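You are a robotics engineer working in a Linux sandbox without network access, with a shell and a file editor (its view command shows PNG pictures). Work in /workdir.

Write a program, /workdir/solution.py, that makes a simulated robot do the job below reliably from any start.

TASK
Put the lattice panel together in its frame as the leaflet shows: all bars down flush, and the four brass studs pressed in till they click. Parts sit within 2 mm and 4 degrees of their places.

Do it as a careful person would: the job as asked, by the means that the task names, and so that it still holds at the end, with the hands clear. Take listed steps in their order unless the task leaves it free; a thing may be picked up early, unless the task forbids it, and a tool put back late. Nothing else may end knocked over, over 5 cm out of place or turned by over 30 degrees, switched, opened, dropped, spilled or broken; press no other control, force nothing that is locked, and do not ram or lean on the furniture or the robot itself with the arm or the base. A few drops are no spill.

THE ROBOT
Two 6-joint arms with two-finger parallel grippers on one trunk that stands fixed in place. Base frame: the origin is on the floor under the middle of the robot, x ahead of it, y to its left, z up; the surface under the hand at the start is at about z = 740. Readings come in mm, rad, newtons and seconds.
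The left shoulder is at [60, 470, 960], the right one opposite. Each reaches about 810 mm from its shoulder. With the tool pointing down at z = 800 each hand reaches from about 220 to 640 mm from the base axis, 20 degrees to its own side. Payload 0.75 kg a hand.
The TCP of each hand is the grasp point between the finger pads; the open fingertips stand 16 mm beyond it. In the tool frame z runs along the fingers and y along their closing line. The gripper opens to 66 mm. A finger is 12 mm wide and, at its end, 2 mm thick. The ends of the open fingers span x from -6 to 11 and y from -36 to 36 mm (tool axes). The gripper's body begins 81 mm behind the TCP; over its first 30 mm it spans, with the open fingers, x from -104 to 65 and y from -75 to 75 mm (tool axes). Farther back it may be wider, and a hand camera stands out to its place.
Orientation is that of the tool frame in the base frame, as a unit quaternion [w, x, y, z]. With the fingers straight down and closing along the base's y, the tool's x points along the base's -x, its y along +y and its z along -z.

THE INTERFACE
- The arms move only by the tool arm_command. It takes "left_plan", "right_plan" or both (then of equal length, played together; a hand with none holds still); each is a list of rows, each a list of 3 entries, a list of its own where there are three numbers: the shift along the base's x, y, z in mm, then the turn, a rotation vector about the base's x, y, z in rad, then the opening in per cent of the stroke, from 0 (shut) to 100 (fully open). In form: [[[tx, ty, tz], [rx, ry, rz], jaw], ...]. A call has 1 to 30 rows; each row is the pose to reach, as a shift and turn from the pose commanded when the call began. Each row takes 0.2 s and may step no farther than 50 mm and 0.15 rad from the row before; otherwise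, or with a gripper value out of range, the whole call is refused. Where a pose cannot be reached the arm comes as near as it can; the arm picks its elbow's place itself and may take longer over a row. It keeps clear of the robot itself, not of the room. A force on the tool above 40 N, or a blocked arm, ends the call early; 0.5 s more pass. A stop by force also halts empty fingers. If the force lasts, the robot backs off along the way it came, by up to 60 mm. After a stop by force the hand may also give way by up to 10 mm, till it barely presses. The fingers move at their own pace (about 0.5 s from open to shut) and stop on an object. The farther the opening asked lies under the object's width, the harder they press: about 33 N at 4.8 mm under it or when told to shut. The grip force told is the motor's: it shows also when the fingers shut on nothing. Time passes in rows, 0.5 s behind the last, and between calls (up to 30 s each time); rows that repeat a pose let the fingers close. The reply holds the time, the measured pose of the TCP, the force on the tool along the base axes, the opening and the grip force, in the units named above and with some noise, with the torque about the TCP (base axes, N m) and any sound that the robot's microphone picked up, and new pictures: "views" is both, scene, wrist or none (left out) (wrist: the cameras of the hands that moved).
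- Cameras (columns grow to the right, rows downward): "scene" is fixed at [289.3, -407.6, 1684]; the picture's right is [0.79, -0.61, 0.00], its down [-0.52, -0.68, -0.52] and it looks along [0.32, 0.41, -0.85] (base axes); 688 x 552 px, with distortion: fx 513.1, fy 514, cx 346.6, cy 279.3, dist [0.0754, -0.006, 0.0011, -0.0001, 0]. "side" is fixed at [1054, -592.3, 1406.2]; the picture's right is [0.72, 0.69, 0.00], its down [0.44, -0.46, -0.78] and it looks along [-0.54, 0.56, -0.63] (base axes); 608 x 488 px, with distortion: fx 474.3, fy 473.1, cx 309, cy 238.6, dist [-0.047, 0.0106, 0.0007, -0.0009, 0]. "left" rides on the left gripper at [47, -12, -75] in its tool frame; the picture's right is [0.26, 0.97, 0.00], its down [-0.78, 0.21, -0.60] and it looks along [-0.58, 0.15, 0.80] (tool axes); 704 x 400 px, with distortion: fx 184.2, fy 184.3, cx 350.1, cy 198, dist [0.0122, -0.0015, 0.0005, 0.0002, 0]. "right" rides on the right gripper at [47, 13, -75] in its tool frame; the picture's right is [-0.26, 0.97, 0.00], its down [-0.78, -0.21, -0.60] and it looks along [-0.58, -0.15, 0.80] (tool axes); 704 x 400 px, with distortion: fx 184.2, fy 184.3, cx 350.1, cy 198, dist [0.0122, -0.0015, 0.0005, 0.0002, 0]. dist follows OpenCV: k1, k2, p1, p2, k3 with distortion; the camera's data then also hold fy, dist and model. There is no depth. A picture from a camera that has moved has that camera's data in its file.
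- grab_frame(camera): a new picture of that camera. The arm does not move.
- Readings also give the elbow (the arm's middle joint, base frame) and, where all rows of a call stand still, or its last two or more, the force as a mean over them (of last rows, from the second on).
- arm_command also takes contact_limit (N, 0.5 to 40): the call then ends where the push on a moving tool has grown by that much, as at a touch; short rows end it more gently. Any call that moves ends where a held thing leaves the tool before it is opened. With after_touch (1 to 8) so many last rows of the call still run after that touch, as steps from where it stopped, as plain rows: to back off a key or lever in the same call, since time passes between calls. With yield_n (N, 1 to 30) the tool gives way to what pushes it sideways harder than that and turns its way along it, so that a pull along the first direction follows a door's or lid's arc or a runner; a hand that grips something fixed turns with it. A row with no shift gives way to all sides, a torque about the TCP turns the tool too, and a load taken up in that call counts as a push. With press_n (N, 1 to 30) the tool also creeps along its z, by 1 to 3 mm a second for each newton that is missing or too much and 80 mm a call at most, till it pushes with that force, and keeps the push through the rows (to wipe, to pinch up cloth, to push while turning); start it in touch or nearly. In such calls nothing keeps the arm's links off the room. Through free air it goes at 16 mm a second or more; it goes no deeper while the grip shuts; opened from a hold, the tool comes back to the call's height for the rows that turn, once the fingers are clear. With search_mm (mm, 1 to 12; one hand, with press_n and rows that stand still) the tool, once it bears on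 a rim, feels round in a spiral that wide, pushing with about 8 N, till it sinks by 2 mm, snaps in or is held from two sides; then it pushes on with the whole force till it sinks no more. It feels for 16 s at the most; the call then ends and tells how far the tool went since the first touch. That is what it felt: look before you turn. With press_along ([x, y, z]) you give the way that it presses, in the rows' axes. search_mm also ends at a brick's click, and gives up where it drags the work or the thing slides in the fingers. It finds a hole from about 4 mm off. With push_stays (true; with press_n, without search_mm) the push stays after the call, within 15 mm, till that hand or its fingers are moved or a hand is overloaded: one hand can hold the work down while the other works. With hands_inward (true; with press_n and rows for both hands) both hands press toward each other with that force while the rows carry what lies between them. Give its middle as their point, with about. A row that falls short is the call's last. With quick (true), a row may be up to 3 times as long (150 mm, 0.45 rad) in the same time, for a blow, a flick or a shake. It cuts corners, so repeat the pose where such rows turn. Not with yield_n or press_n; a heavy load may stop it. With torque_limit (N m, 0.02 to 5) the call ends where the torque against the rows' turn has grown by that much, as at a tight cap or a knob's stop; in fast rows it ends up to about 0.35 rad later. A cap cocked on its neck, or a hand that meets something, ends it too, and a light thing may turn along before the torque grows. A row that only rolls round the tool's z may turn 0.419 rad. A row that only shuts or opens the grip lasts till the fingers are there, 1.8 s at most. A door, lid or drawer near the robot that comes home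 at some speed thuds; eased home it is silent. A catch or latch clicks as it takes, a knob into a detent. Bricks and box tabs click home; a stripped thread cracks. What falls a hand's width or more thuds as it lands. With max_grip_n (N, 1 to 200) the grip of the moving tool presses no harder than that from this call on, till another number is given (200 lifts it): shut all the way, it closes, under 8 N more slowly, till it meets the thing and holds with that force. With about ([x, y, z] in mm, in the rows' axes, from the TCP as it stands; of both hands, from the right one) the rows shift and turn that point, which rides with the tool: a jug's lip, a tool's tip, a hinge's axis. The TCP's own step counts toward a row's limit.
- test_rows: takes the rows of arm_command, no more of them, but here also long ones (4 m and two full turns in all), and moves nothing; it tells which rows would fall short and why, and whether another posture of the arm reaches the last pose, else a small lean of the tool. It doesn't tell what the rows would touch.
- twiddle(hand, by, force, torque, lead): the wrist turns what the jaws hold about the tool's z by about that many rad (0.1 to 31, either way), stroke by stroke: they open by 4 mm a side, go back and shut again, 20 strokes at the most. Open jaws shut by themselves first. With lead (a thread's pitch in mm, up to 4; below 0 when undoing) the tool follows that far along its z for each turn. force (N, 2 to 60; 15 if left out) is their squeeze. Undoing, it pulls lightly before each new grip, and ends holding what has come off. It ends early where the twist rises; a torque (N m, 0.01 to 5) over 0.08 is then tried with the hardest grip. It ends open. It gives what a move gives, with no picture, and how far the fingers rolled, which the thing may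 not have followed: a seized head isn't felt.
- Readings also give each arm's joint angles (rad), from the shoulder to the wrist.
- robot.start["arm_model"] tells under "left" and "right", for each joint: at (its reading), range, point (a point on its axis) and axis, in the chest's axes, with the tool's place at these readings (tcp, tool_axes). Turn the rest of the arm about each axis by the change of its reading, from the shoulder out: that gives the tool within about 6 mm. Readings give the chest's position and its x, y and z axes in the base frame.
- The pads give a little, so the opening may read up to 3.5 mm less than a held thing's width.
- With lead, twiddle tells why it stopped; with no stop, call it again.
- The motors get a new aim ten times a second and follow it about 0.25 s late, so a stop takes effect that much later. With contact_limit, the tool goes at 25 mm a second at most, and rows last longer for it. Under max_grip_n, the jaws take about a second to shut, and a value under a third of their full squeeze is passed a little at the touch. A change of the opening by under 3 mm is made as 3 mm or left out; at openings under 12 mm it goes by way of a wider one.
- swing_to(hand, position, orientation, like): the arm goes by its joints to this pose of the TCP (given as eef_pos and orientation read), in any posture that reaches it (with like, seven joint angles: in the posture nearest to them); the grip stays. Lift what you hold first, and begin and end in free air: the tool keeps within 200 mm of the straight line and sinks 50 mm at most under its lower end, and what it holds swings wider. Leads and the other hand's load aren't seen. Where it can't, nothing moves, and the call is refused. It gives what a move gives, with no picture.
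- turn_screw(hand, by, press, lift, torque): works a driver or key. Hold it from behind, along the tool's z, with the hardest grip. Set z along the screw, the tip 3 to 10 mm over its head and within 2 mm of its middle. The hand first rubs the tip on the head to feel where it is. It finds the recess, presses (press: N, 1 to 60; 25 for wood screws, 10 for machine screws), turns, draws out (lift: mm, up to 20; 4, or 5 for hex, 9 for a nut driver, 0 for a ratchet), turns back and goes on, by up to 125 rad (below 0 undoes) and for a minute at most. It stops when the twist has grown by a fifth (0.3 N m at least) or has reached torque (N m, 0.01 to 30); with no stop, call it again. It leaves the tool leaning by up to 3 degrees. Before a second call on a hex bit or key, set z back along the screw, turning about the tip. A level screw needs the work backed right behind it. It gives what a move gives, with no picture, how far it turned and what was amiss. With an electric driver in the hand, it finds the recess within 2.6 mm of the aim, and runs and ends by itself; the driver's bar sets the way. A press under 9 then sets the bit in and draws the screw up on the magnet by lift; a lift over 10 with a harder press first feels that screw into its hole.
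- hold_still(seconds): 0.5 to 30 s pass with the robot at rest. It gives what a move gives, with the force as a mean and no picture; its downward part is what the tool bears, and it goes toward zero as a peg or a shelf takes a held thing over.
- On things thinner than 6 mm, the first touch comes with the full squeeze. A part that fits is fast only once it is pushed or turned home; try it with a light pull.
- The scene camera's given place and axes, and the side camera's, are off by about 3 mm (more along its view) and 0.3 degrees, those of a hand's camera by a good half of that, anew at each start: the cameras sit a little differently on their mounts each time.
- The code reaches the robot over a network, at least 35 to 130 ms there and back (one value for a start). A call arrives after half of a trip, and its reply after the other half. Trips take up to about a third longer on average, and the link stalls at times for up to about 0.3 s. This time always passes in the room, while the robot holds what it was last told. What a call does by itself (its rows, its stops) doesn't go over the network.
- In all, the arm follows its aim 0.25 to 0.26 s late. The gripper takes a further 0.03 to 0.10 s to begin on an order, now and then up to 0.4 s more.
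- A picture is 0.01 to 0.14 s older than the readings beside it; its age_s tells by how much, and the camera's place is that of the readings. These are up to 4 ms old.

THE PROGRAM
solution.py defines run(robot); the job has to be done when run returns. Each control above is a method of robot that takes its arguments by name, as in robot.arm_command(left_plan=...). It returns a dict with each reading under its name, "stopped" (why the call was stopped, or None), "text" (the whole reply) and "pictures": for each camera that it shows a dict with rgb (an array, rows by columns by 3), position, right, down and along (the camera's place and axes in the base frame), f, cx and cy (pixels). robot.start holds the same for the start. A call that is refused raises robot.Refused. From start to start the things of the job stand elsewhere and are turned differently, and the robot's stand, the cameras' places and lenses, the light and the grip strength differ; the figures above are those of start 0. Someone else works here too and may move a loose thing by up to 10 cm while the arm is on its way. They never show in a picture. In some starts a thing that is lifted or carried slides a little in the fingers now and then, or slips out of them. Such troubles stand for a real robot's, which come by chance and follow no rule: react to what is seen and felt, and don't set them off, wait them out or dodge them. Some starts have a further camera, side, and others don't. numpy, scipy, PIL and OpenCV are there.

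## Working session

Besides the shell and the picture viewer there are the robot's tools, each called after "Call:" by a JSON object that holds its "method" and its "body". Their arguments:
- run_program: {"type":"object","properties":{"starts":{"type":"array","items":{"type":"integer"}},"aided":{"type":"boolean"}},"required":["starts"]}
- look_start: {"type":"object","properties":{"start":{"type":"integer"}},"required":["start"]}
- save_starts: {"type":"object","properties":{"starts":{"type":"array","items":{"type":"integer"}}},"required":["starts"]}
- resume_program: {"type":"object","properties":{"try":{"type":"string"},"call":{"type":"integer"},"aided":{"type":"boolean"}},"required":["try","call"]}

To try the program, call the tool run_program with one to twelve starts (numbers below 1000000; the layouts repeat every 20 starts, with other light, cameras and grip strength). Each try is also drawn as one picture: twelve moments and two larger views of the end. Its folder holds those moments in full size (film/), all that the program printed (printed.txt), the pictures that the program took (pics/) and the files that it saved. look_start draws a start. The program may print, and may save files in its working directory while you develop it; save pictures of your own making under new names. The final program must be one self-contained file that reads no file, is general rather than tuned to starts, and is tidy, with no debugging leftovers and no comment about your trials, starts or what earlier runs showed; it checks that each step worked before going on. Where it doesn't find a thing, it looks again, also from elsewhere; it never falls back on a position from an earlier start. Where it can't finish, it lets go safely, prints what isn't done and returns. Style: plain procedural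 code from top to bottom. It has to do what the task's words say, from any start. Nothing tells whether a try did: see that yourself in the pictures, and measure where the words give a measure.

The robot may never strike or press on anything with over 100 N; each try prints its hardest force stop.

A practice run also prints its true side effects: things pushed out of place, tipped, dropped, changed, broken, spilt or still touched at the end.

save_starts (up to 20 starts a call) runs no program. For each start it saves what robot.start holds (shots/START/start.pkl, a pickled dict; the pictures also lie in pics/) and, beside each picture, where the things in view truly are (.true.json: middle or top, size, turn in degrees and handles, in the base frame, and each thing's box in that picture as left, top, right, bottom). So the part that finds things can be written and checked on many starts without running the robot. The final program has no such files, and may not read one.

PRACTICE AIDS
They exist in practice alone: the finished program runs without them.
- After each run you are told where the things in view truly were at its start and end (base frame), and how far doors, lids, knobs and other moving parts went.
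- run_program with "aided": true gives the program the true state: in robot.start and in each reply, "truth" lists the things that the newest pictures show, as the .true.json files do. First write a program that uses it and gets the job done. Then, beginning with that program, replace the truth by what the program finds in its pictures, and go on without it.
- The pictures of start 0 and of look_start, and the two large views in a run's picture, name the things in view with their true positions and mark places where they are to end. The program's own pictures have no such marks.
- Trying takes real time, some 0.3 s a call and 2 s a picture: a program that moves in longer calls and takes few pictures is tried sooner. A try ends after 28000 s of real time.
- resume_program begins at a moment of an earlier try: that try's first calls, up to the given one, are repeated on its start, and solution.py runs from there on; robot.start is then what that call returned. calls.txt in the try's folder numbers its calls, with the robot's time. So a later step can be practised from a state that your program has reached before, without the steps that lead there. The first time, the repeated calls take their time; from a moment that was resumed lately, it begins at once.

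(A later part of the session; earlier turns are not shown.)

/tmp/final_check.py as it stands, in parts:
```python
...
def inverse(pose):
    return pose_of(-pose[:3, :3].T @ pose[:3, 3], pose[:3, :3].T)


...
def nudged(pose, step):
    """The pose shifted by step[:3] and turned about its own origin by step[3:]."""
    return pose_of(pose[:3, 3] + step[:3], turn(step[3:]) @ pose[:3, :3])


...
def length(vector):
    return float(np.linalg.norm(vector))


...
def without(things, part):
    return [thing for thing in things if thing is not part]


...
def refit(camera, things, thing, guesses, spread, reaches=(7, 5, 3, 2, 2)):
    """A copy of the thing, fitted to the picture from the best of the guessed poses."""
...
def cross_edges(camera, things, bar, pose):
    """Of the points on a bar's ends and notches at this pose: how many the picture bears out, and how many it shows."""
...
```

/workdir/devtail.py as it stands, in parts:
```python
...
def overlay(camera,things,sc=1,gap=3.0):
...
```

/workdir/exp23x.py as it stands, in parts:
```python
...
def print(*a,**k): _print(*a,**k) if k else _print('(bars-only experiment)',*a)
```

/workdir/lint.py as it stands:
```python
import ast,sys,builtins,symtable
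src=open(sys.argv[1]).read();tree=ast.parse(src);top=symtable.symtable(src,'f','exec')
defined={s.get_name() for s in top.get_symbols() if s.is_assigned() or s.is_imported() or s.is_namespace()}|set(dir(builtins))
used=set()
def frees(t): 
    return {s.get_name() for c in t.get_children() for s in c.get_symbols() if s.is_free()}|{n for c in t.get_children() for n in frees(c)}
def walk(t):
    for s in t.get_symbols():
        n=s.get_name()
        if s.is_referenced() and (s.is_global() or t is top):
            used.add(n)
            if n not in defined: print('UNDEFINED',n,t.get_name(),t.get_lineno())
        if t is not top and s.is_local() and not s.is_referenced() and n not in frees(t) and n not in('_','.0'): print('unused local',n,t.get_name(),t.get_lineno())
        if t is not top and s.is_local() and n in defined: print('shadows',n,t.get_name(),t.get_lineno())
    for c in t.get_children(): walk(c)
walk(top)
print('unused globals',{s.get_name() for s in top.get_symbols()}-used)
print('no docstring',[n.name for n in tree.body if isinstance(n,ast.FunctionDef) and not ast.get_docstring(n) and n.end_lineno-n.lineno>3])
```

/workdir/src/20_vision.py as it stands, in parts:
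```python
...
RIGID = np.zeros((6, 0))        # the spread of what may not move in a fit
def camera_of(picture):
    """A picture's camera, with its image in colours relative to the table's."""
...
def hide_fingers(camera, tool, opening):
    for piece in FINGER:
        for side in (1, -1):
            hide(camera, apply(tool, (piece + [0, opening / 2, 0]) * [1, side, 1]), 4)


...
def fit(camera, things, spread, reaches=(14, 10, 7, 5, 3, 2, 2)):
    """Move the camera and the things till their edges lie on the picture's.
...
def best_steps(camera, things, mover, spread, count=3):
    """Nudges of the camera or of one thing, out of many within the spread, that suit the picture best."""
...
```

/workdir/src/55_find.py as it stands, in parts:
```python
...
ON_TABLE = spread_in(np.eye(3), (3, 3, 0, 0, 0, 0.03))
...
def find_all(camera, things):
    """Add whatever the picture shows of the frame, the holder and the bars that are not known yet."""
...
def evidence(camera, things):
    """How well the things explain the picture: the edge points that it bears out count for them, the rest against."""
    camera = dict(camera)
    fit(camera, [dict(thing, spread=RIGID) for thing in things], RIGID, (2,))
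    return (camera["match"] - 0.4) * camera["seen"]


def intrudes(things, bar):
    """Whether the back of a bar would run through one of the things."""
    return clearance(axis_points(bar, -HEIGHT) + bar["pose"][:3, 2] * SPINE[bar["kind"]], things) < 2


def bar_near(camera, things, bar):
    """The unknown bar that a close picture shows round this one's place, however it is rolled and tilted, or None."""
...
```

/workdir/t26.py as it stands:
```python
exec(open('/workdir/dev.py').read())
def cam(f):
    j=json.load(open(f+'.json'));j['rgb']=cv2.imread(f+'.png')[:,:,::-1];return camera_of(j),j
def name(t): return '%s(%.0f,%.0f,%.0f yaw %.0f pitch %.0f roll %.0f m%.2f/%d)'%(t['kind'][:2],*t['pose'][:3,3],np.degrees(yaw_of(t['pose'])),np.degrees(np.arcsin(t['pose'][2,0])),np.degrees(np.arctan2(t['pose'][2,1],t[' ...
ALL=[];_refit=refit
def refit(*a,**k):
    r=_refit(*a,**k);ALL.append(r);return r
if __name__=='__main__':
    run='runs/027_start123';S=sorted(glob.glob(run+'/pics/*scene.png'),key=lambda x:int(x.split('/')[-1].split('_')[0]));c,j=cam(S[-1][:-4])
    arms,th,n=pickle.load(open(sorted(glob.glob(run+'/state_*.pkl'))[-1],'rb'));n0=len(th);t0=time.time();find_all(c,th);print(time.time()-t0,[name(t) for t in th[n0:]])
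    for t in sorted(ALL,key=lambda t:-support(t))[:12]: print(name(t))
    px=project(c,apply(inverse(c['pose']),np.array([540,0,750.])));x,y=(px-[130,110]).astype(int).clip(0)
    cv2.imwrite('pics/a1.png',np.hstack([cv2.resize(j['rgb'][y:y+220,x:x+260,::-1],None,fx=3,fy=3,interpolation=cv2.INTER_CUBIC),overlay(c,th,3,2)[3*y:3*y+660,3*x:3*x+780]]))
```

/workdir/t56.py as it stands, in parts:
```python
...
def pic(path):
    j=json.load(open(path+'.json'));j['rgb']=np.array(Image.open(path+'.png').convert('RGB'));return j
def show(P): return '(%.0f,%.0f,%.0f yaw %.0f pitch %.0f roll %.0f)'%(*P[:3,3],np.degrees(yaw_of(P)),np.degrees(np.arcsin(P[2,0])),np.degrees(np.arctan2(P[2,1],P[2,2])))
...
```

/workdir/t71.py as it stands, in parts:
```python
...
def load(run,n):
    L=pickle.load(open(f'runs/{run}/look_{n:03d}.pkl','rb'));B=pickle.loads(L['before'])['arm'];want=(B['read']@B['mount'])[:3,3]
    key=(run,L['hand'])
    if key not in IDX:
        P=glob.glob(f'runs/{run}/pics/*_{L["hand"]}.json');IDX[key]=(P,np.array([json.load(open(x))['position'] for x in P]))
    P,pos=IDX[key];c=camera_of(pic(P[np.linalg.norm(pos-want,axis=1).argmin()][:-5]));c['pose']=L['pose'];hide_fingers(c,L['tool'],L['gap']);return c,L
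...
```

```bash
cd /workdir && cat > t73.py <<'E'
exec(open('/workdir/t71.py').read().split("\nif __name__")[0])
L=pickle.load(open('runs/066_start208/look_250.pkl','rb'));A=pickle.loads(L['before'])['arm']
th=[t for t in L['things']]
print([(t['kind'],t['state'],show(t['pose'])) for t in th if t['kind']=='short'])
bar=[t for t in th if t['kind']=='short' and abs(t['pose'][0,3]-482)<5][0];oth=without(th,bar)
# pose error of the camera in the dev run, as a start
c0,_=load('066_start208',250);P=glob.glob('runs/066_start208/pics/*_left.json')
ims=[]
for name,gap in (('295',25),('297',66),('300',66),('303',66),('308',25)):
  for tn,fn in (('old',old_tone),('new',new_tone)):
    expected_tone=fn
    c=camera_of(pic('runs/065_start208/pics/%s_left'%name));hide_fingers(c,c['pose']@inverse(A['mount']),gap)
    sp=np.diag([8,8,8,.04,.04,.04]);best=None
    T=[dict(t,spread=RIGID,unsure=False) for t in th]
    for s in best_steps(c,T,c,sp,6):
        t=dict(c,pose=nudged(c['pose'],s));fit(t,T,sp,(10,7,5,3,2,2))
        if best is None or t['match']>best['match']: best=t
    c=best;f=refit(c,oth,bar,[bar['pose']],ON_TABLE)
    print(name,tn,'white %.2f cam %.2f/%d'%(c['white'][1],c['match'],c['seen']),'bar %.2f/%d'%(f['match'],f['seen']),show(f['pose']),'ev %.0f'%(evidence(c,oth+[f])-evidence(c,oth)),cross_edges(c,oth,f,f['pose']),intrudes(oth,f),flush=True)
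    if gap==66 and tn=='new':
        g=bar_near(c,oth,bar);print('   near',g and show(g['pose']))
  ims.append(overlay(c,oth+[f],2)[:450,200:1300])
cv2.imwrite('v.png',np.vstack(ims))
E
python3 t73.py
```

```text
[('short', 'loose', '(482,402,752 yaw 98 pitch 0 roll 0)'), ('short', 'loose', '(388,364,752 yaw 75 pitch 0 roll 0)'), ('short', 'loose', '(665,373,752 yaw 91 pitch 0 roll 0)'), ('short', 'loose', '(703,374,752 yaw 88 pitch 0 roll 0)'), ('short', 'home', '(573,67,752 yaw 0 pitch 0 roll 0)'), ('short', 'home', '(573,25,752 yaw 0 pitch 0 roll 0)')]
295 old white 1.28 cam 0.57/868 bar 0.39/218 (482,402,752 yaw 98 pitch 0 roll 0) ev -3 (np.float64(20.503920808039812), 27) False
295 new white 1.28 cam 0.71/826 bar 0.77/219 (482,402,752 yaw 98 pitch 0 roll 0) ev 81 (np.float64(25.057187136270926), 27) False
297 old white 1.37 cam 0.76/888 bar 0.56/193 (482,403,752 yaw 98 pitch 0 roll 0) ev 32 (np.float64(34.808043062486036), 72) False
297 new white 1.37 cam 0.85/874 bar 0.87/193 (482,402,752 yaw 98 pitch 0 roll 0) ev 90 (np.float64(45.9069323129374), 72) False
   near (481,403,752 yaw -82 pitch 0 roll 0)
300 old white 1.27 cam 0.69/670 bar 0.56/180 (482,402,752 yaw 98 pitch 0 roll 0) ev 30 (np.float64(20.928974342172978), 50) False
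300 new white 1.27 cam 0.82/661 bar 0.87/180 (482,402,752 yaw 98 pitch 0 roll 0) ev 85 (np.float64(36.363025670036386), 50) False
   near (481,402,752 yaw -82 pitch 0 roll 0)
303 old white 1.38 cam 0.73/1136 bar 0.74/172 (482,403,752 yaw 98 pitch 0 roll 0) ev 59 (np.float64(14.392541380197628), 47) False
303 new white 1.38 cam 0.80/1114 bar 0.86/172 (482,402,752 yaw 98 pitch 0 roll 0) ev 78 (np.float64(20.56029486360946), 47) False
   near (483,405,754 yaw 98 pitch -0 roll 1)
308 old white 1.47 cam 0.77/635 bar 0.69/199 (482,402,752 yaw 98 pitch 0 roll 0) ev 58 (np.float64(7.954051491479927), 25) False
308 new white 1.47 cam 0.79/633 bar 0.70/197 (482,402,752 yaw 98 pitch 0 roll 0) ev 59 (np.float64(11.977921668844107), 25) False
```

View /workdir/v.png

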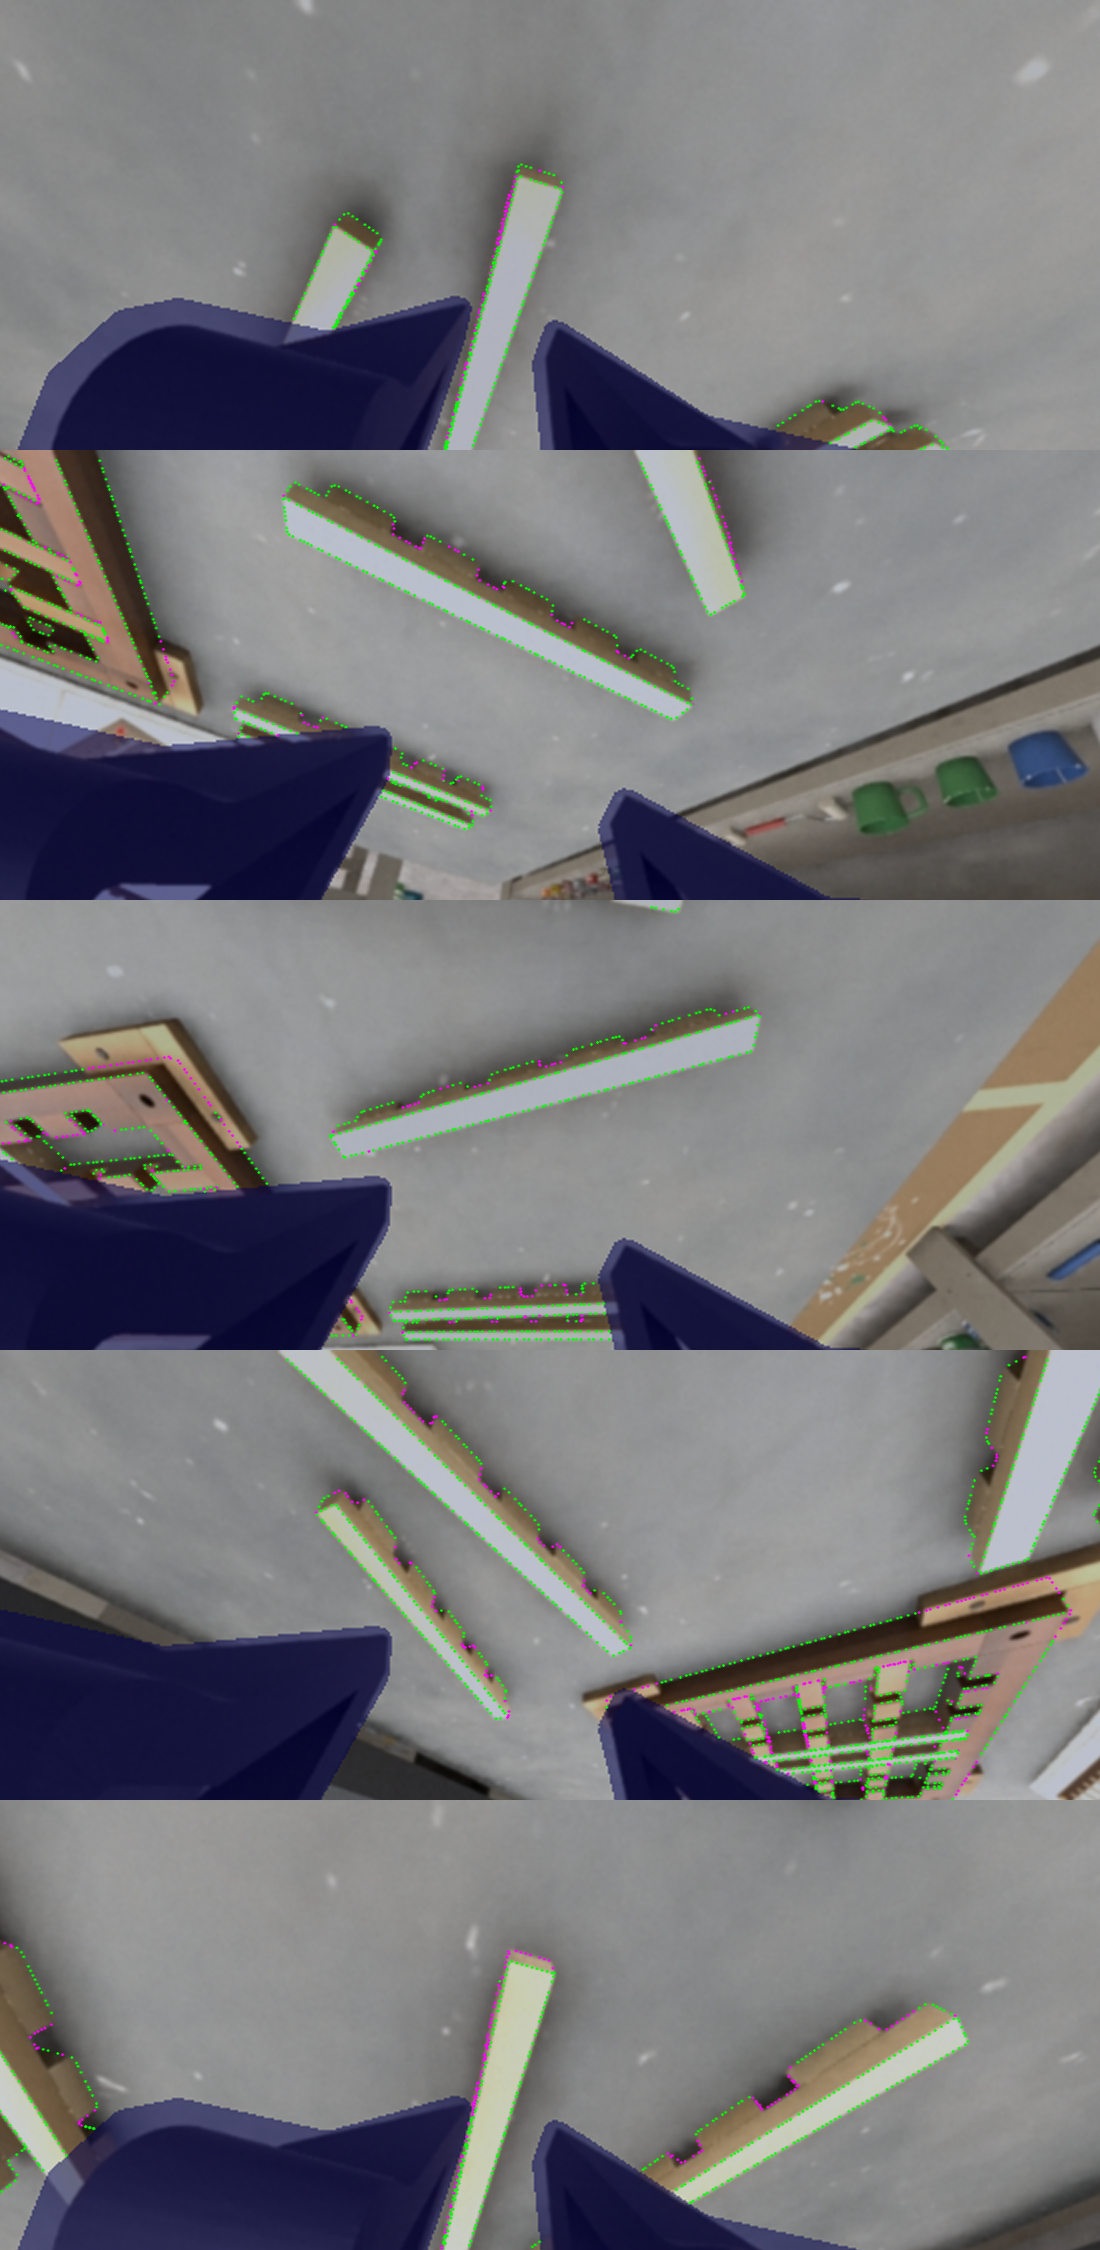

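```bash
cd /workdir && ls shots | wc -l && cat > t74.py <<'E'
exec(open('/workdir/t56.py').read().split("if __name__")[0])
W={}
for d in sorted(glob.glob('runs/*/pics'))+sorted(glob.glob('shots/*/pics')):
    s=d.split('/')[1].split('start')[-1]
    if s in W or not glob.glob(d+'/000_scene.json'): continue
    W[s]=[camera_of(pic(d+'/000_'+k))['white'].min() for k in ('scene','left','right')]+[d]
A=np.array([w[:3] for w in W.values()]);print(len(A));print(np.percentile(A,[0,2,10,50,90,100],axis=0))
for k in range(3): print(sorted((round(w[k],2),w[3]) for w in W.values())[:5])
E
python3 t74.py; ls t*.py | tr '\n' ' '; grep -l "find_all" t*.py
```

```text
20
68
[[1.73 1.18 1.48]
 [1.77 1.34 1.51]
 [1.89 1.48 1.63]
 [2.28 1.76 1.89]
 [2.55 2.   2.15]
 [2.72 2.3  2.46]]
[(np.float32(1.73), 'runs/065_start208/pics'), (np.float32(1.76), 'shots/6/pics'), (np.float32(1.78), 'shots/9/pics'), (np.float32(1.83), 'shots/18/pics'), (np.float32(1.87), 'runs/049_start171/pics')]
[(np.float32(1.18), 'runs/065_start208/pics'), (np.float32(1.33), 'shots/9/pics'), (np.float32(1.36), 'shots/2/pics'), (np.float32(1.38), 'shots/1/pics'), (np.float32(1.4), 'shots/0/pics')]
[(np.float32(1.48), 'runs/065_start200/pics'), (np.float32(1.5), 'runs/050_start183/pics'), (np.float32(1.54), 'runs/049_start173/pics'), (np.float32(1.57), 'runs/065_start209/pics'), (np.float32(1.59), 'shots/6/pics')]
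t1.py t10.py t11.py t12.py t13.py t14.py t15.py t16.py t17.py t18.py t19.py t19b.py t2.py t20.py t21.py t22.py t23.py t24.py t25.py t26.py t27.py t28.py t29.py t3.py t30.py t31.py t32.py t33.py t34.py t35.py t36.py t4.py t40.py t41.py t42.py t43.py t44.py t45.py t46.py t47.py t5.py t50.py t51.py t51b.py t52.py t53.py t54.py t55.py t56.py t57.py t58.py t59.py t6.py t60.py t61.py t62.py t63.py t64.py t65.py t66.py t67.py t68.py t69.py t7.py t70.py t71.py t72.py t73.py t74.py t8.py t9.py t11.py
t18.py
t26.py
t27.py
t5.py
t57.py
```

```bash
cd /workdir && cat t57.py; echo ----; cat t27.py
```

```text
exec(open('/workdir/t56.py').read().split("if __name__")[0])
A,things,n=pickle.load(open(sorted(glob.glob('runs/053_start188/state_*'))[0],'rb'))
for f in sorted(glob.glob('runs/053_start188/state_*')):
    A,things,n=pickle.load(open(f,'rb'))
    if sum(t['state']=='home' for t in things)==3: break
print(f,[(t['kind'],t['state'],show(t['pose'])) for t in things if t['kind'] in('long','frame')])
th=[t for t in things if not(t['kind']=='long' and t['state']=='loose')]
for name in ('186_scene','191_scene'):
    c=camera_of(pic('runs/052_start188/pics/'+name))
    for a in A: hide_arm(c,a)
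    t2=list(th);find_all(c,t2);print(name,[(show(t['pose']),t['match'],t['seen']) for t in t2[len(th):]])
    b=dict(kind='long',state='loose',pose=pose_of([502,-16+6,776],turn(UP*np.radians(-95))));print('displaced',displaced(c,th+[b],b))
    for t in th:
        if t['kind']=='long': print(displaced(c,th,dict(t,state='loose')))
----
__name__='x';exec(open('/workdir/t26.py').read());exec(open('/workdir/ov.py').read().split('PIC=')[0].split('\n')[0]);
import re
def load(run,f):
    L=pickle.load(open(f,'rb'))
    p=sorted((x for x in glob.glob(f'{run}/pics/*.png') if not x.split('/')[-1].startswith('000')),key=lambda x:int(x.split('/')[-1].split('_')[0]))
    c,j=cam(p[L['pic']][:-4]);c['pose']=L['pose'];hide_fingers(c,L['tool'],L['gap']);return c,L,p
COUNTS['long']+=1;COUNTS['short']+=1
rng=np.random.default_rng(int(sys.argv[1]))
for run in sorted(glob.glob('runs/02[67]*'))[int(sys.argv[1])::2]:
    if run[-3:] in('119','120','123'): continue
    Ls=sorted(glob.glob(run+'/look_*.pkl'));done=0
    for f in rng.permutation(Ls):
        c,L,p=load(run,f)
        if any(t['state']=='held' for t in L['things']) or len(L['things'])<16 or 'scene' not in p[L['pic']-1]: continue
        for which,cc in (('hand',c),('scene',cam(p[L['pic']-1][:-4])[0])):
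            th=[dict(t,unsure=False) for t in L['things']];n0=len(th);ALL.clear();t0=time.time();find_all(cc,th)
            b=max([t for t in ALL if t['seen']>25],key=support,default=None)
            print(f[5:],which,'%.0fs'%(time.time()-t0),'FALSE' if len(th)>n0 else '',[name(t) for t in th[n0:]] or (b and name(b)),flush=True)
        done+=1
        if done==2: break
```

```bash
cd /workdir && cat > t75.py <<'E'
exec(open('/workdir/t71.py').read().split("\nif __name__")[0])
D=sorted(glob.glob('runs/065*/pics')+glob.glob('runs/052*/pics')+glob.glob('runs/050*/pics'))[int(sys.argv[1])::2]
for d in D:
    S=sorted(glob.glob(d+'/*scene.png'),key=lambda x:int(x.split('/')[-1].split('_')[0]));c=camera_of(pic(S[1][:-4]));R={}
    for tn,fn in (('old',old_tone),('new',new_tone)):
        expected_tone=fn;th=[];find_all(c,th);R[tn]=th
    dist=max(min(length(t['pose'][:3,3]-u['pose'][:3,3]) for u in R['old']) for t in R['new'])
    print(d[5:17],len(R['old']),len(R['new']),'%.1f'%dist,*['%.2f'%min(t['match'] for t in R[k] if t['kind']=='short') for k in R],flush=True)
E
export OMP_NUM_THREADS=1 OPENBLAS_NUM_THREADS=1; python3 t75.py 0 > /tmp/a.txt & python3 t75.py 1 > /tmp/b.txt; wait; sort /tmp/a.txt /tmp/b.txt
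```

```text
050_start176 16 16 0.0 0.79 0.79
050_start177 16 16 0.0 0.78 0.78
050_start178 16 16 0.0 0.76 0.76
050_start179 16 16 0.0 0.68 0.68
050_start180 16 16 0.0 0.78 0.78
050_start181 16 16 0.1 0.74 0.74
050_start182 16 16 0.0 0.81 0.81
050_start183 16 16 0.3 0.75 0.75
050_start184 16 16 0.0 0.77 0.77
050_start185 16 16 0.0 0.64 0.64
050_start186 16 16 0.4 0.68 0.68
050_start187 16 16 0.1 0.63 0.63
052_start188 15 15 0.0 0.75 0.76
052_start189 16 16 0.0 0.64 0.64
052_start190 16 16 0.1 0.62 0.62
052_start191 16 16 0.0 0.69 0.69
052_start192 16 16 0.5 0.75 0.75
052_start193 16 16 0.0 0.68 0.68
052_start194 16 16 0.1 0.67 0.64
052_start195 16 16 0.1 0.71 0.69
052_start196 15 15 0.0 0.56 0.56
052_start197 15 15 0.3 0.68 0.65
052_start198 16 16 0.1 0.60 0.61
052_start199 16 16 0.0 0.71 0.71
065_start200 16 16 0.0 0.64 0.64
065_start201 16 16 0.0 0.56 0.58
065_start202 16 16 0.1 0.62 0.61
065_start203 16 16 0.1 0.78 0.78
065_start204 16 16 0.0 0.82 0.80
065_start205 16 16 0.0 0.72 0.72
065_start206 16 16 0.2 0.74 0.74
065_start207 16 16 0.0 0.68 0.68
065_start208 16 16 0.2 0.78 0.79
065_start209 16 16 0.1 0.77 0.77
065_start210 16 16 0.0 0.67 0.67
065_start211 16 16 0.1 0.62 0.65
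```

```bash
cd /workdir && sed -i 's/\* 0.857/* 0.86/' src/55_find.py && cat src/[0-8]*.py > solution.py && python3 lint.py solution.py | grep -v "unused local\|shadows kind"; awk 'length>120' solution.py; python3 -c "import solution" && diff bak/final_065.py solution.py; cp solution.py bak/final_067.py; rm -rf bak/src_067; cp -r src bak/src_067
```

```text
shadows out frame_shape 141
shadows out turning_holds 895
unused globals {'turning_holds', 'run'}
no docstring []
205c205
<             "image": (rgb / table).astype(np.float32), "glare": 235 / table, "hidden": np.zeros(rgb.shape[:2], bool)}
---
>             "image": (rgb / table).astype(np.float32), "white": 255 / table, "hidden": np.zeros(rgb.shape[:2], bool)}
280,281c280,281
< def expected_tone(things, met, normals):
<     """The tones that the faces which some rays have met should have."""
---
> def expected_tone(camera, things, met, normals):
>     """The tones that the faces which some rays have met should have; a bright picture cuts them off at its white."""
284c284,285
<     return np.stack([np.log(looks[:, 0] * shade + 0.04), 2.5 * looks[:, 1]], -1)
---
>     rgb = (looks[:, 0] * shade)[:, None] * (1 + np.outer(looks[:, 1], (1, 0, -1)))
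>     return tone(np.minimum(rgb, camera["white"]))
310c311
<     tones = expected_tone(things, met, normals).reshape(3, -1, 2)
---
>     tones = expected_tone(camera, things, met, normals).reshape(3, -1, 2)
315c316
<     return {"owner": owner[ok], "local": found[ok, 1:4], "across": across[ok], "step": step[ok], "tones": tones[1:, ok]}
---
>     return {"owner": owner[ok], "local": found[ok, 1:4], "across": across[ok], "step": step[ok]}
1100c1101
<     highlight = (green > camera["glare"][1] * 0.93) & (cv2.dilate(yellow.astype(np.uint8), np.ones((7, 7))) > 0)
---
>     highlight = (green > camera["white"][1] * 0.86) & (cv2.dilate(yellow.astype(np.uint8), np.ones((7, 7))) > 0)
1395c1396
<     bare = (np.abs(brightness) < 0.35) & (redness < 0.15) & np.all(rgb < camera["glare"], axis=1)
---
>     bare = (np.abs(brightness) < 0.35) & (redness < 0.15) & np.all(rgb < 0.92 * camera["white"], axis=1)
```

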